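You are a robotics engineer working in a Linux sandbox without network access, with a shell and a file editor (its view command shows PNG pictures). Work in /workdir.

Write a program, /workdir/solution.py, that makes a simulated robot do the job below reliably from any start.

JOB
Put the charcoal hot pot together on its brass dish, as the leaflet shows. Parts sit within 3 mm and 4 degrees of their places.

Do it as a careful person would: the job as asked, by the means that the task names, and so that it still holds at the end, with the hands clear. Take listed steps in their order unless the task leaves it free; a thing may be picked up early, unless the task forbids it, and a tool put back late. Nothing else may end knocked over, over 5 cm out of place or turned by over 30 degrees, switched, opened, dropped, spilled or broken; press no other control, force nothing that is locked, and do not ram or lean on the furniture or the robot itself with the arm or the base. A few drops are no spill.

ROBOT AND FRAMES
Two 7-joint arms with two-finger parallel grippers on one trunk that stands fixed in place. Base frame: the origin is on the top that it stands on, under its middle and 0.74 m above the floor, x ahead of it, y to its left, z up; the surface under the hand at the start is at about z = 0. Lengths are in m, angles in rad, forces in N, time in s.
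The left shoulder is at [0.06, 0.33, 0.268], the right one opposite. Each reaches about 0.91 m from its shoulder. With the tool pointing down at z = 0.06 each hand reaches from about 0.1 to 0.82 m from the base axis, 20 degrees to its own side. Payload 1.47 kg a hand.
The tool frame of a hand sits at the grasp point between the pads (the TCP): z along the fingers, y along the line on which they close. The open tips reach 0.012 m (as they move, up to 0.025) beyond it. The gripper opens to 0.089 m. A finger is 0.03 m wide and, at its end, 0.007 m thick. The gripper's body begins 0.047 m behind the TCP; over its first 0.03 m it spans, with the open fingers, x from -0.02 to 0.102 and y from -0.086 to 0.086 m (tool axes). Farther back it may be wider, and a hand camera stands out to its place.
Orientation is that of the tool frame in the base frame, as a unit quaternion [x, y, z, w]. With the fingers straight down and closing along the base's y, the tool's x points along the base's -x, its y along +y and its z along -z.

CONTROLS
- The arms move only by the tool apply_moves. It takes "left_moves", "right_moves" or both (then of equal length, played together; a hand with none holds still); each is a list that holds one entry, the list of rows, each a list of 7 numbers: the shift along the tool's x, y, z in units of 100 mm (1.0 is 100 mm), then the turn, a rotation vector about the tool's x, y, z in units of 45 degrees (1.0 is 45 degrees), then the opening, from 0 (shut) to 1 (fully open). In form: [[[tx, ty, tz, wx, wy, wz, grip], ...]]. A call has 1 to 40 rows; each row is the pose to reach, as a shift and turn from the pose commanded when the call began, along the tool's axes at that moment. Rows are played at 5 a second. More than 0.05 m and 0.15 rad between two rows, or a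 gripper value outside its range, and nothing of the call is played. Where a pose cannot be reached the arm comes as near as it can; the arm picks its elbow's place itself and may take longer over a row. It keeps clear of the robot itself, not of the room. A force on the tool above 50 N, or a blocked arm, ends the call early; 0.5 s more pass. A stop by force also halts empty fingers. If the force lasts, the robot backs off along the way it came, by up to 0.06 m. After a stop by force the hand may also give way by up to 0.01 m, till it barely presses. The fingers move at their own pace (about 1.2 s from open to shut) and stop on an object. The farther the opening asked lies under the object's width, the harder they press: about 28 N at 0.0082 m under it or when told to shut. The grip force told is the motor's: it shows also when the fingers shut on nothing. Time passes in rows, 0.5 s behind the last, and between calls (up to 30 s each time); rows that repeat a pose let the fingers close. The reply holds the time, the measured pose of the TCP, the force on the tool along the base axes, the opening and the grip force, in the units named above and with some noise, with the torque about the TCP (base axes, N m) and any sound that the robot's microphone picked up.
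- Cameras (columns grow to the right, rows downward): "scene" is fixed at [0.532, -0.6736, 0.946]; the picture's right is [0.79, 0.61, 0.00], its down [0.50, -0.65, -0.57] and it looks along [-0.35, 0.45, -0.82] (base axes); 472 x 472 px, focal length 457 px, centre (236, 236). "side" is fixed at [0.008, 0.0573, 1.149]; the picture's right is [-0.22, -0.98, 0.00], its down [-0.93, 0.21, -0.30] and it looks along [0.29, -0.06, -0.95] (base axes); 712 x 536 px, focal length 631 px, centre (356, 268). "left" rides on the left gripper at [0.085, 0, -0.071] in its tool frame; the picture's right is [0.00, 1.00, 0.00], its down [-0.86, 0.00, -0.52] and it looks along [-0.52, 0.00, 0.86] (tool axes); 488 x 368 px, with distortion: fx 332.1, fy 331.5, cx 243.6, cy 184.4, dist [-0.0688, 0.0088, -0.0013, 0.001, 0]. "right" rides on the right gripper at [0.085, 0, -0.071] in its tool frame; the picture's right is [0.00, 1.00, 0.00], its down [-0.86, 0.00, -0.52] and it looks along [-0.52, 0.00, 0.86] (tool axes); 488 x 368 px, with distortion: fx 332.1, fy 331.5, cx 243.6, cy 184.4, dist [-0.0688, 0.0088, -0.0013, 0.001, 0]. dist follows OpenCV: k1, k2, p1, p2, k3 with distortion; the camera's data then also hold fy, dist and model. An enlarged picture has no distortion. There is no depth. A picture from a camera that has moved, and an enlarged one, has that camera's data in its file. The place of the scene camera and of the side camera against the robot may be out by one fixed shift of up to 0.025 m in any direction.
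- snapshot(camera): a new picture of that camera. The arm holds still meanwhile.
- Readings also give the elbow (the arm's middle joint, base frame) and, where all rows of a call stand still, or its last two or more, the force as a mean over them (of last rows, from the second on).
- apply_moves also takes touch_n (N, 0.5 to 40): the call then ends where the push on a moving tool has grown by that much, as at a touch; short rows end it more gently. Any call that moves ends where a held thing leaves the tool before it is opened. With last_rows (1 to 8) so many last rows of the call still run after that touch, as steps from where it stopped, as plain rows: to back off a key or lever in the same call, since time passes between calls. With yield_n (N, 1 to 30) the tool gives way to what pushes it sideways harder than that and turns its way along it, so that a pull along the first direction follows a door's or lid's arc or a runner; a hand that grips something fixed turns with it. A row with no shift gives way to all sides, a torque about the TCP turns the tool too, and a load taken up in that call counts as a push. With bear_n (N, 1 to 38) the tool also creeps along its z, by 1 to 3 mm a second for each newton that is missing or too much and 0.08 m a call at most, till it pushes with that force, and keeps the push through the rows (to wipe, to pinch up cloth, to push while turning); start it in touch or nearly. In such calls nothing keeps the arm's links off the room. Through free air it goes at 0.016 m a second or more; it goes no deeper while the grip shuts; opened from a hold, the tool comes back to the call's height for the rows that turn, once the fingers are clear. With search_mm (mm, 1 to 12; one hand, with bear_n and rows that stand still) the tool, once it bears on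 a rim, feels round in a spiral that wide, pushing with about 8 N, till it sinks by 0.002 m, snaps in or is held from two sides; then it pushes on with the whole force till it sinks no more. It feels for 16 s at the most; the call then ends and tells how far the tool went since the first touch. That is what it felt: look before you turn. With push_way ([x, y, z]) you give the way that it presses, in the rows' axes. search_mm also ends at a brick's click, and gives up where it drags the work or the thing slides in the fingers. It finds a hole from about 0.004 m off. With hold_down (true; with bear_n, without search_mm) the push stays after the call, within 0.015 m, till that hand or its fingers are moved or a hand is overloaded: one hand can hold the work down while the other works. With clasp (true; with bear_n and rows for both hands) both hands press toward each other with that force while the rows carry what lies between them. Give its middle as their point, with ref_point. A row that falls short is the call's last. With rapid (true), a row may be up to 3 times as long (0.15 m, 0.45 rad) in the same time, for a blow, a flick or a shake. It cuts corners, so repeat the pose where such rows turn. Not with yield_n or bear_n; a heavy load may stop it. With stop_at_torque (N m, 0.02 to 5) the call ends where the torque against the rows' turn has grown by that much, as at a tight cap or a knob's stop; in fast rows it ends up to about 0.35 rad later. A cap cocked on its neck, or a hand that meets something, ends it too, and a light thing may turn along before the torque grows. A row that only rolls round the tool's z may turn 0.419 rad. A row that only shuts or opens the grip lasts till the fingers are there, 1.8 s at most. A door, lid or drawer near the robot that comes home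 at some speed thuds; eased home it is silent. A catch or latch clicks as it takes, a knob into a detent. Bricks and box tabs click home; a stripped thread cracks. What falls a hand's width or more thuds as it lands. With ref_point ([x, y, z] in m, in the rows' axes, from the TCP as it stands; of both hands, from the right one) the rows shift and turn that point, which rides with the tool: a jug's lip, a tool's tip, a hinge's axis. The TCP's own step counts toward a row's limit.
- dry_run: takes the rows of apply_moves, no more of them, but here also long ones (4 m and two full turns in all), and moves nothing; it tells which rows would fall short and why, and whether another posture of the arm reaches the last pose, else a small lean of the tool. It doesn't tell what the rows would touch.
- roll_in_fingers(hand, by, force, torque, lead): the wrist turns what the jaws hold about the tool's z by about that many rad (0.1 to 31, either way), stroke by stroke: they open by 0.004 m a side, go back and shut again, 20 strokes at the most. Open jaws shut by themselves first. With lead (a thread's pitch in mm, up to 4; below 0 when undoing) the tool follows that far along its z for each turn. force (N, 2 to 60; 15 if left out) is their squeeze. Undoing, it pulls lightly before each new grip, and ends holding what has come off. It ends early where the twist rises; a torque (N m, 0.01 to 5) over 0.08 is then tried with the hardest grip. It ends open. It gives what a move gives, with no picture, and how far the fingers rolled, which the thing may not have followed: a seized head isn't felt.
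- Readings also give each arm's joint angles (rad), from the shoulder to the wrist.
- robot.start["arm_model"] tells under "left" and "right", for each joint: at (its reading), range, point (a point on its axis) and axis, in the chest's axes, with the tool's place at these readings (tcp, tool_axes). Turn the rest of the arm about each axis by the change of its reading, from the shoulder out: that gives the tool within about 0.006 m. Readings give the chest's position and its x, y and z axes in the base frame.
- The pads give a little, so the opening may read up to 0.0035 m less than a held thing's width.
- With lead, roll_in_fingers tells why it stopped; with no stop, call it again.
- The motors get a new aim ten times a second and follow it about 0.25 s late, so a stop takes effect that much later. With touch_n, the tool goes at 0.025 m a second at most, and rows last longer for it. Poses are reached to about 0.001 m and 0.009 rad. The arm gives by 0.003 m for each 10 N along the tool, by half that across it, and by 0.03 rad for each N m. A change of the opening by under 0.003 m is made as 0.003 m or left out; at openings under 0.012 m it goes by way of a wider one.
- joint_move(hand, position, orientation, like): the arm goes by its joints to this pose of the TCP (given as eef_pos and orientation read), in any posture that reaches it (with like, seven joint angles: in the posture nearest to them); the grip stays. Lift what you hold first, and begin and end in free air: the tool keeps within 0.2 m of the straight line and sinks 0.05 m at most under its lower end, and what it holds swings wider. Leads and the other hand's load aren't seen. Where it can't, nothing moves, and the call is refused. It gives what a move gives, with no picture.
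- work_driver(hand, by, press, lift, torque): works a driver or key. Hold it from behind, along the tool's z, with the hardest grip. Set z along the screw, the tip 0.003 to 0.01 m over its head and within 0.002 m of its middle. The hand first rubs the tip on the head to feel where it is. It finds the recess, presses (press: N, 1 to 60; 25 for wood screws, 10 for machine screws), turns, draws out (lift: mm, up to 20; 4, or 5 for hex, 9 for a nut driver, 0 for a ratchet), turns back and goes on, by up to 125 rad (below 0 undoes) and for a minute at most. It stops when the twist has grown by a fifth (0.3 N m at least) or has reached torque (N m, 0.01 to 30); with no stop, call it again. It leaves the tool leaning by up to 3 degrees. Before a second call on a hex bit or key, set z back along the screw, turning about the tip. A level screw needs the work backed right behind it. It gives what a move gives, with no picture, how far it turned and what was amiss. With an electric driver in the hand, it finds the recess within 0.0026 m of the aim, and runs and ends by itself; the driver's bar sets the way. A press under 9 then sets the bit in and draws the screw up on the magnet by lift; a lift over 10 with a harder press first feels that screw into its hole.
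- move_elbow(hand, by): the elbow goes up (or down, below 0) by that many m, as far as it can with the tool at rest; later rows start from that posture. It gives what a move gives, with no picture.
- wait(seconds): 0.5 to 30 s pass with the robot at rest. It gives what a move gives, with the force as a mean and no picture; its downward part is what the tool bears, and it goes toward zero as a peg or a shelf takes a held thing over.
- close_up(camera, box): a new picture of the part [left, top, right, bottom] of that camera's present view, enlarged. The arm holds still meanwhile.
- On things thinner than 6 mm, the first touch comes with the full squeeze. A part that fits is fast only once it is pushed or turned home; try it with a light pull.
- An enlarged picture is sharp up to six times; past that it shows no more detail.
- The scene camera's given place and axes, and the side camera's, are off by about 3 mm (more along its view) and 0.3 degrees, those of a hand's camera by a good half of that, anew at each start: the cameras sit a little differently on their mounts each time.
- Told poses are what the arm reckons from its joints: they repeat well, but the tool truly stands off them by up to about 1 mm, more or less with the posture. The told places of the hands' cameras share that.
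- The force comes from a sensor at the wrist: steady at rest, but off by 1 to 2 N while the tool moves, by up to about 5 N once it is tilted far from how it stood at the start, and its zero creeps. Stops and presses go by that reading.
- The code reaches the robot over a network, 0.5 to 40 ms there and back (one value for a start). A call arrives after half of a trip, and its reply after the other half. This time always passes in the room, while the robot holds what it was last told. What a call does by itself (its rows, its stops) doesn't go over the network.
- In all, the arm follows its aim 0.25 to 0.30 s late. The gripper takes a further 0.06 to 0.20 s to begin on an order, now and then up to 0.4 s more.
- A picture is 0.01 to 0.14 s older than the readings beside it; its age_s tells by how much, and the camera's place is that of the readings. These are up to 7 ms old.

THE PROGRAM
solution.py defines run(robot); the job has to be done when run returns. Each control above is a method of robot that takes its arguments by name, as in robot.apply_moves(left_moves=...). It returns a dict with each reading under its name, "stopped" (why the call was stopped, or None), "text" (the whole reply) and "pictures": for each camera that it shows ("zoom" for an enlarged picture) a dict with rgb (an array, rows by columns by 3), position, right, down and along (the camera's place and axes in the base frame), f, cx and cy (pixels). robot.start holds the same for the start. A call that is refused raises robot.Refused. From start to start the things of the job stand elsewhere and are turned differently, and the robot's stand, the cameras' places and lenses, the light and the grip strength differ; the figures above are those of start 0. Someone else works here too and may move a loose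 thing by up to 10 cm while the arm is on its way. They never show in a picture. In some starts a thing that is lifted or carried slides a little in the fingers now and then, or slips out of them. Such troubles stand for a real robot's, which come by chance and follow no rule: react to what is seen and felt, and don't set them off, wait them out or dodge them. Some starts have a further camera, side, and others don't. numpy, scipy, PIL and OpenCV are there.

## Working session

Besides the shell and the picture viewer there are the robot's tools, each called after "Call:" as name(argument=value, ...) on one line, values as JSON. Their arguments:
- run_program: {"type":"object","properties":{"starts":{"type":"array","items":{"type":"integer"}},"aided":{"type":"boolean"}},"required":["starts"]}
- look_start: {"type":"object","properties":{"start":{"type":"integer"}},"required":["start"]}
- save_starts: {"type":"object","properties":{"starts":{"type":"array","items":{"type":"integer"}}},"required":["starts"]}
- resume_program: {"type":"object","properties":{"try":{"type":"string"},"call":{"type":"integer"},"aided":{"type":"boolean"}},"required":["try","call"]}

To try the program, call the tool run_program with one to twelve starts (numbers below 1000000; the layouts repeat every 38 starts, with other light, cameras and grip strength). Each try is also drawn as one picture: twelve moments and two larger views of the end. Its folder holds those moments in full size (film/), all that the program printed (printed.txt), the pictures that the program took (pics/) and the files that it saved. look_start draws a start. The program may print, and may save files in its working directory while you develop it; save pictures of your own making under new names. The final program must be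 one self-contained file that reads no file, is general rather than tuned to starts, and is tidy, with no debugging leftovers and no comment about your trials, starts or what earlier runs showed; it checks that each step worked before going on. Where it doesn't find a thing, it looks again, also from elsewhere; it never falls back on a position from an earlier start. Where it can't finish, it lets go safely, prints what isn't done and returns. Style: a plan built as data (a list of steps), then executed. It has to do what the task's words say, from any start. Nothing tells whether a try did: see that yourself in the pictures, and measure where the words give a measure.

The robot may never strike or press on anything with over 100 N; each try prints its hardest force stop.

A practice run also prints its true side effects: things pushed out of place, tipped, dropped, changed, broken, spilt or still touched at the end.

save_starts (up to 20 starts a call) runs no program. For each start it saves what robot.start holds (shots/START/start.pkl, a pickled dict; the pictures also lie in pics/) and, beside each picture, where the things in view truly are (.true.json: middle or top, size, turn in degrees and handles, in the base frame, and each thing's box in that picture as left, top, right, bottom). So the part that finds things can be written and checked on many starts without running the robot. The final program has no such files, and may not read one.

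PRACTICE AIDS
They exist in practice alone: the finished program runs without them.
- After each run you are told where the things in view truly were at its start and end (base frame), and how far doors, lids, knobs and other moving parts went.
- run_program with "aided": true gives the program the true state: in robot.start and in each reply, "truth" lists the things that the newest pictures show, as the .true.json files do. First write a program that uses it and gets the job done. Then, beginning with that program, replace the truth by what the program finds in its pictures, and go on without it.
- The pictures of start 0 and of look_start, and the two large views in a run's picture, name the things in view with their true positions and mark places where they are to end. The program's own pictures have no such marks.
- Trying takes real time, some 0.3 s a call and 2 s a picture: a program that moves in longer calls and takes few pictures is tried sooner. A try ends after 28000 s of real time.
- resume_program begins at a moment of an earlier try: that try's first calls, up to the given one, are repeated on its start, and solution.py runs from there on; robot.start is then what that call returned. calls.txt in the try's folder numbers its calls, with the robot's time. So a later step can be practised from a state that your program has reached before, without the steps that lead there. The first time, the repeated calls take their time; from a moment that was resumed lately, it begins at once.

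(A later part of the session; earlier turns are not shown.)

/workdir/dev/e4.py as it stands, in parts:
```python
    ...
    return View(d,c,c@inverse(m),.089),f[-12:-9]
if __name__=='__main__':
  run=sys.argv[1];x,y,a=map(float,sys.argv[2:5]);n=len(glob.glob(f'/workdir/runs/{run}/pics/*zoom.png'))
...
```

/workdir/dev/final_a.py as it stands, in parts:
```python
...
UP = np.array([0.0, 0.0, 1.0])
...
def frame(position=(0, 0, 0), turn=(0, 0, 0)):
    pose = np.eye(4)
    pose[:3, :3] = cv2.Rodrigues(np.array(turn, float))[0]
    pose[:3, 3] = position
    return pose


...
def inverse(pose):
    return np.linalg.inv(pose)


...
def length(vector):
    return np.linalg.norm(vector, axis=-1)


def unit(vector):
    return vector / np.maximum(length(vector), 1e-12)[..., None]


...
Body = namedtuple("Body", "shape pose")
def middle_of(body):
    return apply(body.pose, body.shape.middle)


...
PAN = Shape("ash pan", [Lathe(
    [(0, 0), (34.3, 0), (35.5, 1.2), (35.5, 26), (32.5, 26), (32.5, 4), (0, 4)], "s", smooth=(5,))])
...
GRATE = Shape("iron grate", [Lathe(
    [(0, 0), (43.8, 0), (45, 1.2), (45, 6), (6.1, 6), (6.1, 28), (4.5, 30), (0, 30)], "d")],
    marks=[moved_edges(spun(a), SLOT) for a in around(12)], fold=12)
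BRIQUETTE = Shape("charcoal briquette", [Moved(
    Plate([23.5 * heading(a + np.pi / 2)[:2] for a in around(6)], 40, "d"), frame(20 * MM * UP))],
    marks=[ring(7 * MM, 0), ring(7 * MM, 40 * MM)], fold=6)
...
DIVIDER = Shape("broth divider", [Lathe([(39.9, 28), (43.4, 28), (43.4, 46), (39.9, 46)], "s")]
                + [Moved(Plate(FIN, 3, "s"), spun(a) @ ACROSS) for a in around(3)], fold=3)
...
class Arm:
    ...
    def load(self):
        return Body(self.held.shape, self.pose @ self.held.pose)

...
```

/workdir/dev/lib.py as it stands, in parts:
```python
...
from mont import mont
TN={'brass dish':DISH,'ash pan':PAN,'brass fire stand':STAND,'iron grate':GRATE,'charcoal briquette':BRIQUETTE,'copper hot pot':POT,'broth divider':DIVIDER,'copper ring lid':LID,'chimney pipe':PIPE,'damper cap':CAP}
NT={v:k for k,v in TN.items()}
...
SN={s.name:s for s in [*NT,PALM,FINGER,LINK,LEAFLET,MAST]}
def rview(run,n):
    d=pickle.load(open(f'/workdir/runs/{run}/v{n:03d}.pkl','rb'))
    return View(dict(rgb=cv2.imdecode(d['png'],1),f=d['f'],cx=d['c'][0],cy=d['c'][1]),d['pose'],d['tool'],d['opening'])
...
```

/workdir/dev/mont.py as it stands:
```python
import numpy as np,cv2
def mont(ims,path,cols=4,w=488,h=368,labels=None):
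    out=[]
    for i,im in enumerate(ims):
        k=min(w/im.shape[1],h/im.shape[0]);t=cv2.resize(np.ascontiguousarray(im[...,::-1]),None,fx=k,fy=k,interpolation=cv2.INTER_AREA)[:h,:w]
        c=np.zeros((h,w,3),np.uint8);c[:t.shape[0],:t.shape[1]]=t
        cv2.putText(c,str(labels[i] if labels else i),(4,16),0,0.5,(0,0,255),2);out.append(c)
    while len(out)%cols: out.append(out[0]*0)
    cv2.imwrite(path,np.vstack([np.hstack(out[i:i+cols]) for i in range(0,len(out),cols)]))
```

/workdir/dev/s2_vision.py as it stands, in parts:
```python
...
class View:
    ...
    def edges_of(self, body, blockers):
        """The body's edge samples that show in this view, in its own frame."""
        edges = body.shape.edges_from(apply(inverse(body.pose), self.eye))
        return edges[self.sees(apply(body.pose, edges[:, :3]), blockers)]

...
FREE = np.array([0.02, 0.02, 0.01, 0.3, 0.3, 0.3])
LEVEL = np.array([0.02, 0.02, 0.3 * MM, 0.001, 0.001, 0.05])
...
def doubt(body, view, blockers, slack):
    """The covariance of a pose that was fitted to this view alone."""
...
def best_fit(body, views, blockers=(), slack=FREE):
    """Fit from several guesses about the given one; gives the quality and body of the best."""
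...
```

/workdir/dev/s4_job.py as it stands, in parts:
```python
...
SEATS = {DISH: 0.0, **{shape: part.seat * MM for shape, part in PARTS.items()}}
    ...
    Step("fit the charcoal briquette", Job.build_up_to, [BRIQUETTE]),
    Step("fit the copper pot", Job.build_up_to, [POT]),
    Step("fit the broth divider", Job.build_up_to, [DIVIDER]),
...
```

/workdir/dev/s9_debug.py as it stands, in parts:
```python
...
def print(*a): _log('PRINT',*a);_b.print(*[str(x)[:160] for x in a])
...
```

```bash
cd /workdir/dev && cat > e6.py <<'E'
from lib import *
for run in sys.argv[1:]:
    R=pickle.load(open(f'/workdir/runs/{run}/rel.pkl','rb'));print(run)
    last=None
    for r in R:
        if 'ring lid' not in r['built']: continue
        T=r['truth'];d=np.array(T['brass dish']['centre'])
        s=' '.join(f"{n.split()[-1]}{((np.array(T[n]['centre'])-d*(1,1,0))*1000).round().astype(int).tolist()}y{T[n]['yaw']:.0f}t{T[n]['tilt']}" for n in ('copper hot pot','copper ring lid','chimney pipe','damper cap'))
        print(r['call'],r['kind'],r['body'] and r['body'][0],r['held'],(d*1000).round(),s)
E
python e6.py 035_start193 035_start159 035_start36
```

```text
035_start193
340 sight None False [ 428. -203.   10.] pot[1, 1, 117]y-12t0 lid[0, 0, 141]y-12t0 pipe[55, 220, 36]y163t0 cap[14, -145, 27]y70t0
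359 relate chimney pipe True [ 428. -203.   10.] pot[1, 1, 117]y-12t0 lid[0, 0, 141]y-12t0 pipe[0, -1, 212]y151t0 cap[14, -145, 27]y70t0
363 relate chimney pipe True [ 428. -203.   10.] pot[1, 1, 117]y-12t0 lid[0, 0, 141]y-12t0 pipe[1, 0, 206]y151t1 cap[14, -145, 27]y70t0
373 relate chimney pipe False [ 428. -203.   10.] pot[1, 1, 117]y-12t0 lid[0, 0, 141]y-12t0 pipe[0, 0, 191]y152t0 cap[14, -145, 27]y70t0
373 relate ring lid False [ 428. -203.   10.] pot[1, 1, 117]y-12t0 lid[0, 0, 141]y-12t0 pipe[0, 0, 191]y152t0 cap[14, -145, 27]y70t0
376 sight None False [ 428. -203.   10.] pot[1, 1, 117]y-12t0 lid[0, 0, 141]y-12t0 pipe[0, 0, 191]y152t0 cap[14, -145, 27]y70t0
395 relate damper cap True [ 428. -203.   10.] pot[1, 1, 117]y-12t0 lid[0, 0, 141]y-12t0 pipe[0, 0, 191]y152t0 cap[-2, -1, 243]y118t0
399 relate damper cap True [ 428. -203.   10.] pot[1, 1, 117]y-12t0 lid[0, 0, 141]y-12t0 pipe[0, 0, 191]y152t0 cap[-1, 0, 238]y118t1
409 relate damper cap False [ 428. -203.   10.] pot[1, 0, 117]y-12t0 lid[2, -2, 141]y-13t0 pipe[1, 0, 191]y152t0 cap[0, 0, 227]y120t0
409 relate ring lid False [ 428. -203.   10.] pot[1, 0, 117]y-12t0 lid[2, -2, 141]y-13t0 pipe[1, 0, 191]y152t0 cap[0, 0, 227]y120t0
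035_start159
338 sight None False [400. -50.  10.] pot[2, -1, 117]y-101t0 lid[1, 0, 141]y79t0 pipe[60, 176, 36]y-176t0 cap[21, -221, 27]y-86t0
356 relate chimney pipe True [400. -50.  10.] pot[2, -1, 117]y-101t0 lid[1, 0, 141]y79t0 pipe[-1, 1, 212]y-157t0 cap[21, -221, 27]y-86t0
360 relate chimney pipe True [400. -50.  10.] pot[2, -1, 117]y-101t0 lid[1, 0, 141]y79t0 pipe[1, 1, 208]y-157t1 cap[21, -221, 27]y-86t0
370 relate chimney pipe False [400. -50.  10.] pot[2, -1, 117]y-101t0 lid[1, 0, 141]y79t0 pipe[2, 0, 191]y-156t0 cap[21, -221, 27]y-86t0
370 relate ring lid False [400. -50.  10.] pot[2, -1, 117]y-101t0 lid[1, 0, 141]y79t0 pipe[2, 0, 191]y-156t0 cap[21, -221, 27]y-86t0
373 sight None False [400. -50.  10.] pot[2, -1, 117]y-101t0 lid[1, 0, 141]y79t0 pipe[2, 0, 191]y-156t0 cap[21, -221, 27]y-86t0
393 sight None False [400. -50.  10.] pot[2, -1, 117]y-101t0 lid[1, 0, 141]y79t0 pipe[2, 0, 191]y-156t0 cap[-27, -241, 27]y-90t0
416 relate chimney pipe False [400. -50.  10.] pot[2, -1, 117]y-101t0 lid[1, 0, 141]y79t0 pipe[2, 0, 191]y-156t0 cap[-27, -241, 27]y-90t0
429 relate damper cap True [400. -50.  10.] pot[2, -1, 117]y-101t0 lid[1, 0, 141]y79t0 pipe[2, 0, 191]y-156t0 cap[1, 1, 243]y-101t0
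433 relate damper cap True [400. -50.  10.] pot[2, -1, 117]y-101t0 lid[1, 0, 141]y79t0 pipe[2, 0, 191]y-156t0 cap[1, 2, 237]y-101t0
443 relate damper cap False [400. -50.  10.] pot[0, -2, 117]y-101t0 lid[2, -3, 141]y80t0 pipe[1, -1, 191]y-155t0 cap[1, 0, 227]y-101t0
443 relate ring lid False [400. -50.  10.] pot[0, -2, 117]y-101t0 lid[2, -3, 141]y80t0 pipe[1, -1, 191]y-155t0 cap[1, 0, 227]y-101t0
518 sight None False [400. -50.  10.] pot[0, -2, 117]y-99t0 lid[-2, -1, 141]y79t0 pipe[-133, -219, 36]y-114t0 cap[75, -389, 27]y150t0
537 relate chimney pipe True [400. -50.  10.] pot[0, -2, 117]y-99t0 lid[-2, -1, 141]y79t0 pipe[0, -2, 212]y-95t0 cap[75, -389, 27]y150t0
541 relate chimney pipe True [400. -50.  10.] pot[0, -2, 117]y-99t0 lid[-2, -1, 141]y79t0 pipe[0, 0, 207]y-95t1 cap[75, -389, 27]y150t0
551 relate chimney pipe False [400. -50.  10.] pot[0, -2, 117]y-99t0 lid[-2, -1, 141]y79t0 pipe[-1, -1, 191]y-95t0 cap[75, -389, 27]y150t0
551 relate ring lid False [400. -50.  10.] pot[0, -2, 117]y-99t0 lid[-2, -1, 141]y79t0 pipe[-1, -1, 191]y-95t0 cap[75, -389, 27]y150t0
559 sight None False [400. -50.  10.] pot[0, -2, 117]y-99t0 lid[-2, -1, 141]y79t0 pipe[-1, -1, 191]y-95t0 cap[75, -389, 27]y150t0
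570 relate chimney pipe False [400. -50.  10.] pot[0, -2, 117]y-99t0 lid[-2, -1, 141]y79t0 pipe[-1, -1, 191]y-95t0 cap[75, -389, 27]y150t0
570 relate ring lid False [400. -50.  10.] pot[0, -2, 117]y-99t0 lid[-2, -1, 141]y79t0 pipe[-1, -1, 191]y-95t0 cap[75, -389, 27]y150t0
578 sight None False [400. -50.  10.] pot[0, -2, 117]y-99t0 lid[-2, -1, 141]y79t0 pipe[-1, -1, 191]y-95t0 cap[75, -389, 27]y150t0
595 relate chimney pipe True [400. -50.  10.] pot[0, -1, 117]y-99t0 lid[-2, 0, 141]y79t0 pipe[-1, -3, 213]y-96t0 cap[75, -389, 27]y150t0
598 relate chimney pipe True [400. -50.  10.] pot[0, -1, 117]y-99t0 lid[-2, 0, 141]y79t0 pipe[-1, 1, 212]y-96t1 cap[75, -389, 27]y150t0
602 relate chimney pipe True [400. -50.  10.] pot[0, -1, 117]y-99t0 lid[-2, 0, 141]y79t0 pipe[-1, 0, 207]y-96t1 cap[75, -389, 27]y150t0
612 relate chimney pipe False [400. -50.  10.] pot[0, -1, 117]y-99t0 lid[-2, 0, 141]y79t0 pipe[-1, 0, 191]y-96t0 cap[75, -389, 27]y150t0
612 relate ring lid False [400. -50.  10.] pot[0, -1, 117]y-99t0 lid[-2, 0, 141]y79t0 pipe[-1, 0, 191]y-96t0 cap[75, -389, 27]y150t0
620 sight None False [400. -50.  10.] pot[0, -1, 117]y-99t0 lid[-2, 0, 141]y79t0 pipe[-1, 0, 191]y-96t0 cap[75, -389, 27]y150t0
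637 relate chimney pipe True [400. -50.  10.] pot[0, -1, 117]y-99t0 lid[-1, 0, 141]y79t0 pipe[-2, -2, 212]y-157t0 cap[75, -389, 27]y150t0
641 relate chimney pipe True [400. -50.  10.] pot[0, -1, 117]y-99t0 lid[-1, 0, 141]y79t0 pipe[0, 0, 206]y-157t1 cap[75, -389, 27]y150t0
651 relate chimney pipe False [400. -50.  10.] pot[0, -1, 117]y-99t0 lid[-1, 0, 141]y79t0 pipe[0, 0, 191]y-159t0 cap[75, -389, 27]y150t0
651 relate ring lid False [400. -50.  10.] pot[0, -1, 117]y-99t0 lid[-1, 0, 141]y79t0 pipe[0, 0, 191]y-159t0 cap[75, -389, 27]y150t0
654 sight None False [400. -50.  10.] pot[0, -1, 117]y-99t0 lid[-1, 0, 141]y79t0 pipe[0, 0, 191]y-159t0 cap[75, -389, 27]y150t0
673 relate damper cap True [400. -50.  10.] pot[0, -1, 117]y-99t0 lid[-1, 0, 141]y79t0 pipe[0, 0, 191]y-159t0 cap[-1, 1, 243]y-160t1
677 relate damper cap True [400. -50.  10.] pot[0, -1, 117]y-99t0 lid[-1, 0, 141]y79t0 pipe[0, 0, 191]y-159t0 cap[0, 2, 238]y-160t1
687 relate damper cap False [400. -50.  10.] pot[0, -1, 117]y-99t0 lid[-1, 0, 141]y79t0 pipe[0, 1, 191]y-159t0 cap[0, 2, 227]y-162t0
687 relate ring lid False [400. -50.  10.] pot[0, -1, 117]y-99t0 lid[-1, 0, 141]y79t0 pipe[0, 1, 191]y-159t0 cap[0, 2, 227]y-162t0
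035_start36
407 sight None False [397.   2.  10.] pot[1, -1, 117]y162t0 lid[0, -1, 141]y-18t0 pipe[84, 181, 36]y32t0 cap[-12, -178, 27]y114t0
426 relate chimney pipe True [397.   2.  10.] pot[1, -1, 117]y162t0 lid[0, -1, 141]y-18t0 pipe[0, 2, 214]y14t0 cap[-12, -178, 27]y114t0
430 relate chimney pipe True [397.   2.  10.] pot[1, -1, 117]y162t0 lid[0, -1, 141]y-18t0 pipe[1, 0, 208]y14t1 cap[-12, -178, 27]y114t0
440 relate chimney pipe False [397.   2.  10.] pot[1, 0, 117]y162t0 lid[0, -1, 141]y-18t0 pipe[0, 0, 191]y14t0 cap[-12, -178, 27]y114t0
440 relate ring lid False [397.   2.  10.] pot[1, 0, 117]y162t0 lid[0, -1, 141]y-18t0 pipe[0, 0, 191]y14t0 cap[-12, -178, 27]y114t0
532 sight None False [397.   2.  10.] pot[1, 0, 117]y162t0 lid[1, 1, 141]y-18t0 pipe[-151, -218, 36]y2t0 cap[-12, -178, 27]y114t0
552 relate chimney pipe True [397.   2.  10.] pot[1, 0, 117]y162t0 lid[1, 1, 141]y-18t0 pipe[0, -1, 213]y13t1 cap[-12, -178, 27]y114t0
556 relate chimney pipe True [397.   2.  10.] pot[1, 0, 117]y162t0 lid[1, 1, 141]y-18t0 pipe[0, 1, 207]y13t1 cap[-12, -178, 27]y114t0
566 relate chimney pipe False [397.   2.  10.] pot[1, 0, 117]y162t0 lid[1, 1, 141]y-18t0 pipe[1, 1, 191]y12t0 cap[-12, -178, 27]y114t0
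566 relate ring lid False [397.   2.  10.] pot[1, 0, 117]y162t0 lid[1, 1, 141]y-18t0 pipe[1, 1, 191]y12t0 cap[-12, -178, 27]y114t0
569 sight None False [397.   2.  10.] pot[1, 0, 117]y162t0 lid[1, 1, 141]y-18t0 pipe[1, 1, 191]y12t0 cap[-12, -178, 27]y114t0
596 sight None False [397.   2.  10.] pot[1, 0, 117]y162t0 lid[1, 1, 141]y-18t0 pipe[1, 1, 191]y12t0 cap[-9, -158, 27]y107t0
619 relate chimney pipe False [397.   2.  10.] pot[1, 0, 117]y162t0 lid[1, 1, 141]y-18t0 pipe[1, 1, 191]y12t0 cap[-9, -158, 27]y107t0
631 relate damper cap True [397.   2.  10.] pot[1, 0, 117]y162t0 lid[1, 1, 141]y-18t0 pipe[1, 1, 191]y12t0 cap[1, 2, 243]y-147t0
635 relate damper cap True [397.   2.  10.] pot[1, 0, 117]y162t0 lid[1, 1, 141]y-18t0 pipe[1, 1, 191]y12t0 cap[0, 2, 237]y-147t0
645 relate damper cap False [397.   2.  10.] pot[1, 0, 117]y162t0 lid[1, 1, 141]y-18t0 pipe[1, 2, 191]y12t0 cap[1, 2, 227]y-146t0
645 relate ring lid False [397.   2.  10.] pot[1, 0, 117]y162t0 lid[1, 1, 141]y-18t0 pipe[1, 2, 191]y12t0 cap[1, 2, 227]y-146t0
```

```bash
cd /workdir/dev && cat > e7.py <<'E'
from lib import *
from multiprocessing import Pool
def work(path):
    run=path.split('/')[3];R=pickle.load(open(path,'rb'));out=[];done=set()
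    for r in R:
        if r['kind']!='relate' or r['call'] in done: continue
        name=r['body'][0]
        if 'copper pot' not in r['built']+[name] or name=='broth divider': continue
        done.add(r['call'])
        T=r['truth'];d=np.array(T['brass dish']['centre'])
        B={SN[n]:Body(SN[n],frame(r['offsets'][n]+SEATS[SN[n]]*UP)@r['site']) for n in r['built']}
        B[SN[name]]=Body(SN[name],r['body'][1])
        loose=[Body(SN[n],p) for n,p in r['loose'] if SN[n] not in B]
        rec=dict(run=run,call=r['call'],held=r['held'],name=name,true={},fits={},eyes=[])
        for n,fing in r['views']:
            v=rview(run,n);v.fingers+= [Body(SN[a],p) for a,p in fing];rec['eyes'].append(v.eye-d*(1,1,0))
            for s,b in B.items():
                if s in (PAN,GRATE,BRIQUETTE,DIVIDER): continue
                bl=[o for o in B.values() if o.shape is not s]+loose
                res=[]
                for slack in (LEVEL,FREE):
                    q,f=best_fit(b,[v],bl,slack)
                    res.append((q,middle_of(f)-d*(1,1,0),doubt(f,v,bl,slack),len(v.edges_of(f,bl)),f.pose))
                rec['fits'].setdefault(s.name,[]).append(res)
                rec['true'][s.name]=np.array(T[NT[s]]['centre'])-d*(1,1,0)
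        out.append(rec)
    return out
if __name__=='__main__':
    with Pool(2) as p: O=sum(p.map(work,sorted(glob.glob('/workdir/runs/035_*/rel.pkl')),1),[])
    pickle.dump(O,open('/tmp/e7.pkl','wb'));print(len(O))
E
time python e7.py
```

```text
Still running in the background as job /tmp/bash_jobs.1000/56da0d601b84 (pid 5255).
```

```bash
cd /workdir && cat dev/s3_arm.py | sed -n 1,204p; sed -n 398,405p runs/035_start193/calls.txt | cut -c1-400
```

```text
# ---------------------------------------------------------------- one arm

class Arm:
    """Moves one hand and takes pictures with its camera."""
    UPPER_ARM, FOREARM, CRANK, HAND = 0.298, 0.351, 0.076, 0.247

    def __init__(self, robot, name):
        self.robot, self.name = robot, name
        self.side = 1 if name == "left" else -1
        start = robot.start
        self.shoulder = np.add(start["arm_model"][name]["point"][0], start["chest position"])
        self.column = Body(COLUMN, frame(self.shoulder))
        self.asked_opening = FULL_OPENING
        self.read(start)
        self.easy_joints = self.joints[:6] + [0.0]
        self.lens = start["pictures"][name]
        self.mount = inverse(self.pose) @ camera_pose(self.lens)
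        self.camera_error = np.zeros(3)
        self.held = None  # a body in the tool's frame

    def read(self, reply):
        turn = Rotation.from_quat(reply[self.name + "_orientation"]).as_rotvec()
        self.pose = frame(reply[self.name + "_eef_pos"], turn)
        self.opening = reply[self.name + "_opening"]
        self.elbow = np.array(reply[self.name + "_elbow"])
        self.joints = list(reply[self.name + "_joint angles"])
        return reply

    def load(self):
        return Body(self.held.shape, self.pose @ self.held.pose)

    def note_load(self, body):
        self.held = Body(body.shape, inverse(self.pose) @ body.pose)

    def placing(self, pose):
        """The tool pose that brings the held part to a pose."""
        return pose @ inverse(self.held.pose)

    def polar(self, pose):
        """Radius, bearing and height about the shoulder; the wrist's turn; the tool's lean."""
        out = pose[:3, 3] - self.shoulder
        lean = swing(-UP, pose[:3, 2])
        yaw = bearing((frame(turn=-lean) @ pose)[:3, 0])
        return np.r_[length(out[:2]), bearing(out), pose[2, 3], wrap(yaw - bearing(out)), lean[:2]]

    def from_polar(self, values):
        radius, angle, z, turn, *lean = values
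        position = np.r_[self.shoulder[:2], z] + radius * heading(angle)
        return frame(position, lean + [0]) @ spun(angle + turn) @ FLIP

    def posture(self, pose):
        """With the elbow up: the back of the hand, the wrist, and the way the forearm points."""
        axis = pose[:3, 2]
        heel = pose[:3, 3] - self.HAND * axis
        forearm = (heel - self.shoulder) * (1, 1, 0)
        for _ in range(2):
            wrist = heel - self.CRANK * unit(forearm - (forearm @ axis) * axis)
            span = wrist - self.shoulder
            bend = (self.FOREARM ** 2 + span @ span - self.UPPER_ARM ** 2) / (2 * self.FOREARM * length(span))
            slope = np.arcsin(unit(span)[2]) - np.arccos(min(bend, 1)) - 0.22
            forearm = np.cos(slope) * heading(bearing(span)) + np.sin(slope) * UP
        return heel, wrist, forearm

    def strain(self, pose):
        """How awkward a tool pose is for the arm: about 0 at ease, infinite out of reach."""
        heel, wrist, forearm = self.posture(pose)
        crank, span = unit(heel - wrist), length(wrist - self.shoulder)
        ahead = (wrist - self.shoulder) @ heading(bearing(heel - self.shoulder))
        bend = np.arctan2(forearm @ crank, forearm @ pose[:3, 2])
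        turn = np.arccos(np.clip(crank @ pose[:3, 0], -1, 1))
        if not (0.115 < span < 0.635 and ahead > 0.06 and bend > 0.3 and turn < 2.75 and heel[2] < 0.63):
            return np.inf
        return (0.05 * turn + 2 * max(0, turn - 2.2) + 2 * max(0, 0.7 - bend)
                + 20 * max(0, 0.14 - ahead) + 20 * max(0, span - 0.59))

    def limbs(self, pose=None, opening=None):
        """Fingers, palm, wrist and forearm as bodies: where they are, or would be at a pose."""
        pose = self.pose if pose is None else pose
        heel, wrist, forearm = self.posture(pose)
        return [*fingers(pose, opening or self.opening), Body(PALM, pose),
                Body(LINK, frame(heel, swing(UP, unit(wrist - heel)))),
                Body(LINK, frame(wrist - 0.08 * forearm, swing(UP, -forearm)))]

    def cloud(self, pose, opening=None):
        """Points all over the limbs and the held part at a tool pose."""
        clouds = [apply(limb.pose, limb.shape.cloud[::3]) for limb in self.limbs(pose, opening)]
        return np.vstack(clouds + ([apply(pose, cloud_of(self.held))] if self.held else []))

    def way(self, start, end, step=0.04):
        """Poses along a straight line, bent round the arm's foot, that spare the wrist's stop."""
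        first, last = self.polar(start), self.polar(end)
        values = np.linspace(first, last, 50)
        out = np.linspace(start[:2, 3], end[:2, 3], 50) - self.shoulder[:2]
        values[:, 0] = np.maximum(length(out), min(first[0], last[0], 0.26))
        values[:, 1] = bearing(out.T)
        radius, angle, z, turn, *lean = np.diff(values, axis=0).T
        strides = np.maximum(length(np.c_[radius, angle * values[1:, 0], z]),
                             0.3 * (np.abs(angle + turn) + np.hypot(*lean)))
        gone = np.r_[0, np.cumsum(strides + 1e-9)]
        marks = np.linspace(0, gone[-1], int(gone[-1] / step) + 2)[1:]
        return [self.from_polar([np.interp(mark, gone, column) for column in values.T]) for mark in marks]

    def route(self, goals, step):
        """The way through several poses."""
        return [pose for start, end in zip([self.pose] + goals, goals) for pose in self.way(start, end, step)]

    def viewpoints(self, target, azimuth, slant, distance, aside=0.0):
        """Poses from which the camera looks down at a target about like that, the easiest first."""
        options = []
        for turn, change, ahead, further in itertools.product(
                (0, -0.35, 0.35), np.arange(-0.6, 0.7, 0.15), (-0.12, 0, 0.12), (0, -0.04, 0.04, 0.09)):
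            pose = pointing_down(target, azimuth + turn, 0.42 + ahead - slant - change)
            sight = apply(pitched(-0.42 - ahead), (distance + further) * UP) + (0, aside, 0)
            pose = pose @ frame(-sight - self.mount[:3, 3])
            cost = self.strain(pose) + abs(turn) + abs(change) + 0.5 * abs(ahead) + 5 * abs(further)
            options += [(-cost, pose)] if cost < np.inf else []
        return [pose for _, pose in ranked(options)]

    def rows(self, poses):
        rows, turn = [], np.zeros(3)
        for pose in poses:
            step = inverse(self.pose) @ pose
            short = turn_of(step)
            turn = min(short, short - 2 * np.pi * unit(short), key=lambda t: length(t - turn))
            rows.append(np.r_[step[:3, 3] / 0.1, turn / (np.pi / 4),
                              self.asked_opening / FULL_OPENING].tolist())
        return {self.name + "_moves": [rows]}

    def is_at(self, pose):
        return is_near(self.pose, pose, 7 * MM, 4 * DEG)

    def is_twisted(self):
        """Whether the wrist has folded over to the wrong side."""
        return self.joints[5] < 0.1 or abs(self.joints[4]) > 2

    def can_follow(self, goals):
        """Ask the robot whether the hand can pass through these poses from where it is."""
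        try:
            return "fall short" not in self.robot.dry_run(**self.rows(self.route(goals, 0.15)[:40]))["text"]
        except self.robot.Refused:
            return False

    def play(self, poses, **guard):
        """Pass through the poses; tells why the arm was stopped on the way, if it was."""
        for first in range(0, len(poses), 20):
            stretch = poses[first:first + 20]
            try:
                reply = self.read(self.robot.apply_moves(**self.rows(stretch), **guard))
            except self.robot.Refused as refusal:
                raise OutOfReach(f"the {self.name} hand cannot move so: {refusal}") from refusal
            if reply["stopped"]:
                return reply["stopped"]
            if not self.is_at(stretch[-1]):
                raise OutOfReach(f"the {self.name} hand fell short")
        return None

    def go(self, *goals, step=0.04):
        """Move through free air and come to rest."""
        stopped = self.play(self.route(list(goals), step) + [goals[-1]])
        if stopped:
            raise Trouble(f"the {self.name} hand was {stopped}")

    def feel(self, goal, force, step):
        """Move slowly toward a pose, until the hand is there or meets something."""
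        self.play(self.way(self.pose, goal, step), touch_n=force)

    def grip(self, opening):
        if opening != self.asked_opening or opening == 0:
            self.asked_opening = float(np.clip(opening, 0, FULL_OPENING))
            self.play([self.pose] * 3)

    def unwind(self, pose):
        """Go to a pose by the joints, in a posture like the one the arm began in."""
        orientation = Rotation.from_matrix(pose[:3, :3]).as_quat().tolist()
        with suppress(self.robot.Refused):
            self.read(self.robot.joint_move(hand=self.name, position=pose[:3, 3].tolist(),
                                            orientation=orientation, like=self.easy_joints))

    def raise_elbow(self):
        """Bring the elbow back over the arm if turning the wrist has swung it aside."""
        out = self.posture(self.pose)[1] - self.shoulder
        if abs((self.elbow - self.shoulder) @ unit(np.cross(UP, out))) > 0.08:
            with suppress(self.robot.Refused):
                self.read(self.robot.move_elbow(hand=self.name, by=0.3))

    def look(self, points=None):
        """A picture of the whole field of view, or one enlarged around the points."""
        size = np.array(self.lens["rgb"].shape[1::-1])
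        low, high = np.zeros(2), size
        if points is not None:
            local = apply(inverse(self.pose @ self.mount), points)
            pixels = (local[:, :2] / np.maximum(local[:, 2:], 0.02) * self.lens["f"]
                      + (self.lens["cx"], self.lens["cy"]))
            low, high = np.clip(pixels.min(0) - 16, 0, size), np.clip(pixels.max(0) + 16, 0, size)
            half = size / 2 * max(((high - low) / size).max(), 0.2)
            centre = np.clip((low + high) / 2, half, size - half)
            low, high = centre - half, centre + half
        box = [int(round(value)) for value in (*low, *high)]
        picture = self.robot.close_up(camera=self.name, box=box)["pictures"]["zoom"]
        told = camera_pose(picture)
        tool = told @ inverse(self.mount)
        return View(picture, told @ frame(self.camera_error), tool, self.opening)


398 690.3 s close_up
399 690.3 s close_up
400 692.5 s apply_moves
401 694.1 s apply_moves
402 695.4 s apply_moves
403 698.2 s apply_moves
404 698.2 s dry_run
405 702.8 s apply_moves
```

```bash
cd /workdir/dev && cat > e8.py <<'E'
from lib import *
np.set_printoptions(precision=2,suppress=True,linewidth=200)
O=pickle.load(open('/tmp/e7.pkl','rb'))
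def stat(tag,E):
    E=np.array(E)*1000
    if len(E)<3: return
    L=length(E);print(f"{tag:58s} n {len(E):3d} mean {E.mean(0)} sd {E.std(0)} p50 {np.median(L):.2f} p90 {np.percentile(L,90):.2f} max {L.max():.2f}")
for held in (False,True):
  print('HELD',held)
  for s in ('brass dish','fire stand','copper pot','ring lid','chimney pipe','damper cap'):
    for k in (0,1):
        F=[o['fits'][s][k][0] for o in O if o['held']==held and s in o['fits'] and 'ring lid' in o['fits']]
        print('  ',s,k,'q',np.percentile([f[0] for f in F],[0,10,50,90]),'n',np.percentile([f[3] for f in F],[0,10,50,90]))
  for s,b in (('copper pot','brass dish'),('fire stand','brass dish'),('ring lid','brass dish'),('ring lid','copper pot'),('chimney pipe','brass dish'),('chimney pipe','ring lid'),('damper cap','brass dish'),('damper cap','ring lid'),('damper cap','chimney pipe')):
    for sl in (0,1):
      E=[];W=[];R=[]
      for o in O:
        if o['held']!=held or s not in o['fits'] or 'ring lid' not in o['fits']: continue
        if held and (o['name']==s)!=bool(sl): continue
        t=(o['true'][s]-o['true'][b]);A=np.zeros((3,3));y=np.zeros(3);es=[]
        for k in (0,1):
            f,g=o['fits'][s][k][sl],o['fits'][b][k][0]
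            if min(f[0],g[0])<.45: continue
            e=f[1]-g[1]-t;es.append(e[:2]);w=inverse((f[2]+g[2])[:3,:3]);A+=w;y+=w@e
            u=unit(o['eyes'][k][:2]);R.append([e[:2]@u,e[1]*u[0]-e[0]*u[1]])
        if es: E.append(np.mean(es,0));W.append(np.linalg.solve(A,y)[:2])
      stat(f'{s}-{b} {"LF"[sl]} mean',E);stat('     weighted',W);stat('     per view (toward eye, across)',R)
E
python e8.py
```

```text
HELD False
   brass dish 0 q [0.78 0.79 0.81 0.84] n [142. 169. 195. 198.]
   brass dish 1 q [0.68 0.73 0.76 0.81] n [136.  146.8 189.  196. ]
   fire stand 0 q [0.35 0.4  0.49 0.54] n [57.  59.9 63.  64.1]
   fire stand 1 q [0.3  0.33 0.4  0.5 ] n [20. 58. 63. 65.]
   copper pot 0 q [0.44 0.47 0.54 0.64] n [145.  150.7 192.  275.5]
   copper pot 1 q [0.43 0.45 0.51 0.61] n [127.  149.9 199.  280.6]
   ring lid 0 q [0.61 0.64 0.7  0.76] n [312. 315. 332. 345.]
   ring lid 1 q [0.56 0.61 0.69 0.75] n [318. 320. 334. 346.]
   chimney pipe 0 q [0.37 0.43 0.6  0.68] n [ 54.   64.  150.  173.5]
   chimney pipe 1 q [0.27 0.31 0.51 0.67] n [ 53.   62.  150.  182.5]
   damper cap 0 q [0.57 0.58 0.61 0.64] n [114.  114.  119.  123.8]
   damper cap 1 q [0.49 0.5  0.61 0.7 ] n [114. 114. 115. 116.]
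copper pot-brass dish L mean                               n  50 mean [-0.18  0.03] sd [0.37 0.52] p50 0.59 p90 0.96 max 1.70
     weighted                                              n  50 mean [-0.23  0.02] sd [0.36 0.48] p50 0.54 p90 0.90 max 1.70
     per view (toward eye, across)                         n  92 mean [0.3  0.06] sd [0.59 0.45] p50 0.67 p90 1.18 max 2.08
copper pot-brass dish F mean                               n  50 mean [-0.14 -0.02] sd [0.33 0.82] p50 0.69 p90 1.31 max 1.76
     weighted                                              n  50 mean [-0.21 -0.2 ] sd [0.35 0.57] p50 0.54 p90 1.15 max 1.98
     per view (toward eye, across)                         n  97 mean [0.27 0.01] sd [0.99 0.44] p50 0.90 p90 1.66 max 2.90
fire stand-brass dish L mean                               n  37 mean [ 0.03 -0.12] sd [0.34 0.34] p50 0.46 p90 0.69 max 0.73
     weighted                                              n  37 mean [ 0.03 -0.13] sd [0.34 0.33] p50 0.47 p90 0.68 max 0.71
     per view (toward eye, across)                         n  52 mean [-0.06 -0.05] sd [0.37 0.33] p50 0.47 p90 0.68 max 0.88
fire stand-brass dish F mean                               n  43 mean [ 0.36 -0.16] sd [1.23 1.69] p50 1.09 p90 3.63 max 5.35
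     weighted                                              n  43 mean [ 0.19 -0.09] sd [1.22 1.67] p50 0.99 p90 3.57 max 5.35
     per view (toward eye, across)                         n  67 mean [1.16 0.04] sd [2.24 0.93] p50 1.55 p90 4.49 max 7.44
ring lid-brass dish L mean                                 n  50 mean [-0.21 -0.09] sd [0.41 0.48] p50 0.60 p90 1.02 max 1.23
     weighted                                              n  50 mean [-0.27 -0.17] sd [0.36 0.36] p50 0.52 p90 0.83 max 1.05
     per view (toward eye, across)                         n 100 mean [ 0.24 -0.02] sd [0.73 0.47] p50 0.70 p90 1.32 max 2.35
ring lid-brass dish F mean                                 n  50 mean [-0.25 -0.  ] sd [0.38 0.56] p50 0.67 p90 0.98 max 1.24
     weighted                                              n  50 mean [-0.29 -0.2 ] sd [0.35 0.36] p50 0.52 p90 0.86 max 1.15
     per view (toward eye, across)                         n 100 mean [ 0.1  -0.02] sd [0.65 0.48] p50 0.76 p90 1.16 max 1.61
ring lid-copper pot L mean                                 n  50 mean [-0.03 -0.11] sd [0.42 0.55] p50 0.55 p90 1.10 max 1.69
     weighted                                              n  50 mean [-0.04 -0.16] sd [0.36 0.55] p50 0.45 p90 1.12 max 1.69
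     per view (toward eye, across)                         n  92 mean [-0.02 -0.04] sd [0.85 0.36] p50 0.70 p90 1.51 max 2.13
ring lid-copper pot F mean                                 n  50 mean [-0.06 -0.01] sd [0.4  0.57] p50 0.57 p90 1.02 max 1.53
     weighted                                              n  50 mean [-0.03 -0.11] sd [0.35 0.6 ] p50 0.49 p90 1.15 max 1.53
     per view (toward eye, across)                         n  92 mean [-0.16 -0.04] sd [0.69 0.36] p50 0.59 p90 1.22 max 2.04
chimney pipe-brass dish L mean                             n  34 mean [0.35 0.79] sd [0.81 3.12] p50 0.91 p90 6.02 max 6.69
     weighted                                              n  34 mean [0.28 0.78] sd [0.76 3.13] p50 1.03 p90 6.02 max 6.69
     per view (toward eye, across)                         n  55 mean [1.46 0.1 ] sd [2.54 0.52] p50 0.84 p90 5.61 max 6.69
chimney pipe-brass dish F mean                             n  36 mean [-0.56  0.92] sd [0.49 1.09] p50 1.36 p90 2.51 max 2.91
     weighted                                              n  36 mean [-0.23 -0.36] sd [0.44 0.72] p50 0.75 p90 1.57 max 1.85
     per view (toward eye, across)                         n  72 mean [-1.38 -0.01] sd [1.69 0.54] p50 1.20 p90 4.17 max 5.49
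chimney pipe-ring lid L mean                               n  34 mean [0.61 0.91] sd [0.78 2.92] p50 0.95 p90 5.66 max 6.05
     weighted                                              n  34 mean [0.57 0.93] sd [0.77 2.9 ] p50 0.78 p90 5.66 max 6.05
     per view (toward eye, across)                         n  55 mean [1.38 0.02] sd [2.45 0.46] p50 0.82 p90 5.44 max 6.05
chimney pipe-ring lid F mean                               n  36 mean [-0.24  0.99] sd [0.46 1.  ] p50 1.27 p90 2.48 max 2.89
     weighted                                              n  36 mean [ 0.1  -0.14] sd [0.43 0.52] p50 0.57 p90 1.09 max 1.40
     per view (toward eye, across)                         n  72 mean [-1.35  0.01] sd [1.62 0.46] p50 1.12 p90 3.78 max 6.12
damper cap-brass dish L mean                               n  13 mean [ 0.23 -0.29] sd [0.47 0.48] p50 0.57 p90 1.24 max 1.34
     weighted                                              n  13 mean [-0.43 -0.31] sd [0.4  0.56] p50 0.76 p90 1.16 max 1.51
     per view (toward eye, across)                         n  26 mean [ 2.73 -0.12] sd [0.83 0.71] p50 2.95 p90 3.69 max 4.53
damper cap-brass dish F mean                               n  13 mean [-0.89 -0.62] sd [0.46 1.  ] p50 1.46 p90 2.20 max 2.45
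     weighted                                              n  13 mean [-0.51 -0.32] sd [0.4  0.62] p50 0.89 p90 1.30 max 1.61
     per view (toward eye, across)                         n  26 mean [-1.61 -0.12] sd [1.4 0.7] p50 2.12 p90 3.19 max 3.69
damper cap-ring lid L mean                                 n  13 mean [ 0.43 -0.15] sd [0.38 0.46] p50 0.70 p90 0.97 max 1.32
     weighted                                              n  13 mean [-0.19 -0.14] sd [0.34 0.4 ] p50 0.50 p90 0.75 max 1.14
     per view (toward eye, across)                         n  26 mean [ 2.67 -0.09] sd [0.73 0.46] p50 2.86 p90 3.31 max 3.86
damper cap-ring lid F mean                                 n  13 mean [-0.68 -0.48] sd [0.34 0.88] p50 1.13 p90 1.44 max 2.60
     weighted                                              n  13 mean [-0.27 -0.14] sd [0.33 0.44] p50 0.50 p90 0.88 max 1.29
     per view (toward eye, across)                         n  26 mean [-1.68 -0.09] sd [1.15 0.45] p50 1.83 p90 2.96 max 3.57
damper cap-chimney pipe L mean                             n  13 mean [ 0.39 -0.08] sd [0.21 0.58] p50 0.66 p90 0.89 max 1.36
     weighted                                              n  13 mean [-0.22 -0.08] sd [0.27 0.58] p50 0.58 p90 0.93 max 1.36
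     per view (toward eye, across)                         n  25 mean [ 2.72 -0.08] sd [0.69 0.44] p50 2.94 p90 3.47 max 4.31
damper cap-chimney pipe F mean                             n  13 mean [-0.7  -0.76] sd [0.26 1.1 ] p50 1.26 p90 2.09 max 2.27
     weighted                                              n  13 mean [-0.35 -0.34] sd [0.29 0.65] p50 0.68 p90 0.90 max 2.27
     per view (toward eye, across)                         n  25 mean [-1.56 -0.09] sd [1.37 0.42] p50 2.27 p90 3.05 max 3.31
HELD True
   brass dish 0 q [0.7  0.77 0.81 0.84] n [160.  176.9 195.  198. ]
   brass dish 1 q [0.   0.   0.   0.66] n [ 0.   0.   0.  37.1]
   fire stand 0 q [0.28 0.36 0.49 0.55] n [37.  59.  63.  64.1]
   fire stand 1 q [0.   0.   0.   0.03] n [0. 0. 0. 4.]
   copper pot 0 q [0.46 0.5  0.6  0.71] n [140.  160.9 228.5 377.6]
   copper pot 1 q [0.49 0.58 0.66 0.77] n [ 55.  100.4 156.  178. ]
   ring lid 0 q [0.38 0.64 0.71 0.76] n [280.  312.9 333.  480.2]
   ring lid 1 q [0.33 0.61 0.7  0.76] n [157.  171.  250.  281.1]
   chimney pipe 0 q [0.5  0.6  0.66 0.76] n [108. 111. 150. 186.]
   chimney pipe 1 q [0.5  0.59 0.71 0.77] n [ 62.  72. 155. 160.]
   damper cap 0 q [0.55 0.6  0.65 0.68] n [100. 102. 114. 125.]
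   damper cap 1 q [0.57 0.59 0.64 0.71] n [87.  90.  93.5 96. ]
copper pot-brass dish L mean                               n 100 mean [-0.19  0.15] sd [0.41 0.58] p50 0.64 p90 1.11 max 1.81
     weighted                                              n 100 mean [-0.19  0.14] sd [0.4  0.58] p50 0.64 p90 1.12 max 1.81
     per view (toward eye, across)                         n 139 mean [0.17 0.11] sd [0.57 0.45] p50 0.66 p90 1.12 max 1.81
fire stand-brass dish L mean                               n  66 mean [-0.04 -0.06] sd [0.43 0.74] p50 0.47 p90 0.73 max 5.62
     weighted                                              n  66 mean [-0.04 -0.06] sd [0.43 0.74] p50 0.47 p90 0.73 max 5.62
     per view (toward eye, across)                         n  66 mean [-0.18 -0.01] sd [0.76 0.35] p50 0.47 p90 0.73 max 5.62
ring lid-brass dish L mean                                 n  59 mean [-0.27 -0.13] sd [0.39 0.5 ] p50 0.61 p90 0.93 max 1.20
     weighted                                              n  59 mean [-0.27 -0.13] sd [0.39 0.5 ] p50 0.61 p90 0.93 max 1.20
     per view (toward eye, across)                         n  59 mean [-0.02  0.12] sd [0.52 0.45] p50 0.61 p90 0.93 max 1.20
ring lid-brass dish F mean                                 n  41 mean [-0.11 -0.07] sd [0.44 0.45] p50 0.57 p90 0.91 max 1.29
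     weighted                                              n  41 mean [-0.13 -0.16] sd [0.44 0.45] p50 0.61 p90 0.92 max 1.59
     per view (toward eye, across)                         n  80 mean [-0.    0.05] sd [0.59 0.48] p50 0.70 p90 1.13 max 1.64
ring lid-copper pot L mean                                 n  59 mean [-0.1  -0.33] sd [0.43 0.53] p50 0.45 p90 1.37 max 1.91
     weighted                                              n  59 mean [-0.08 -0.32] sd [0.43 0.52] p50 0.50 p90 1.30 max 1.81
     per view (toward eye, across)                         n 118 mean [-0.29  0.02] sd [0.69 0.36] p50 0.56 p90 1.38 max 2.09
ring lid-copper pot F mean                                 n  41 mean [ 0.1  -0.08] sd [0.31 0.36] p50 0.41 p90 0.76 max 0.90
     weighted                                              n  41 mean [ 0.09 -0.13] sd [0.3  0.33] p50 0.45 p90 0.59 max 0.92
     per view (toward eye, across)                         n  82 mean [-0.01 -0.1 ] sd [0.41 0.34] p50 0.43 p90 0.80 max 1.32
chimney pipe-brass dish L mean                             n  26 mean [-0.25 -0.09] sd [0.38 0.45] p50 0.51 p90 1.04 max 1.19
     weighted                                              n  26 mean [-0.25 -0.09] sd [0.38 0.45] p50 0.51 p90 1.04 max 1.19
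     per view (toward eye, across)                         n  26 mean [-0.15  0.22] sd [0.45 0.38] p50 0.51 p90 1.04 max 1.19
chimney pipe-brass dish F mean                             n  33 mean [-0.28  0.5 ] sd [0.62 1.02] p50 1.21 p90 1.94 max 2.78
     weighted                                              n  33 mean [-0.28  0.5 ] sd [0.62 1.02] p50 1.21 p90 1.94 max 2.78
     per view (toward eye, across)                         n  33 mean [ 0.03 -0.05] sd [1.18 0.6 ] p50 1.21 p90 1.94 max 2.78
chimney pipe-ring lid L mean                               n  26 mean [-0.02  0.04] sd [0.38 0.35] p50 0.43 p90 0.90 max 0.93
     weighted                                              n  26 mean [-0.01  0.04] sd [0.39 0.38] p50 0.39 p90 0.90 max 1.14
     per view (toward eye, across)                         n  52 mean [0.01 0.05] sd [0.39 0.39] p50 0.49 p90 0.79 max 1.19
chimney pipe-ring lid F mean                               n  33 mean [-0.    0.34] sd [0.38 0.53] p50 0.61 p90 1.16 max 1.59
     weighted                                              n  33 mean [-0.05  0.12] sd [0.35 0.41] p50 0.51 p90 0.77 max 0.99
     per view (toward eye, across)                         n  66 mean [-0.07 -0.06] sd [0.84 0.35] p50 0.61 p90 1.39 max 2.96
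damper cap-brass dish F mean                               n  26 mean [-0.64 -1.62] sd [0.72 1.79] p50 1.44 p90 4.17 max 5.90
     weighted                                              n  26 mean [-0.64 -1.62] sd [0.72 1.79] p50 1.44 p90 4.17 max 5.90
     per view (toward eye, across)                         n  26 mean [-1.73  0.19] sd [1.86 0.53] p50 1.44 p90 4.17 max 5.90
damper cap-ring lid F mean                                 n  26 mean [-0.11 -0.81] sd [0.42 1.08] p50 0.82 p90 2.35 max 3.16
     weighted                                              n  26 mean [ 0.03 -0.13] sd [0.42 0.56] p50 0.49 p90 0.99 max 1.56
     per view (toward eye, across)                         n  52 mean [-0.71 -0.1 ] sd [1.65 0.47] p50 0.84 p90 2.99 max 5.82
damper cap-chimney pipe F mean                             n  26 mean [-0.09 -0.85] sd [0.51 0.93] p50 0.92 p90 1.98 max 3.14
     weighted                                              n  26 mean [ 0.01 -0.22] sd [0.47 0.38] p50 0.60 p90 0.93 max 1.17
     per view (toward eye, across)                         n  52 mean [-0.72 -0.16] sd [1.58 0.45] p50 0.77 p90 3.15 max 6.20
```

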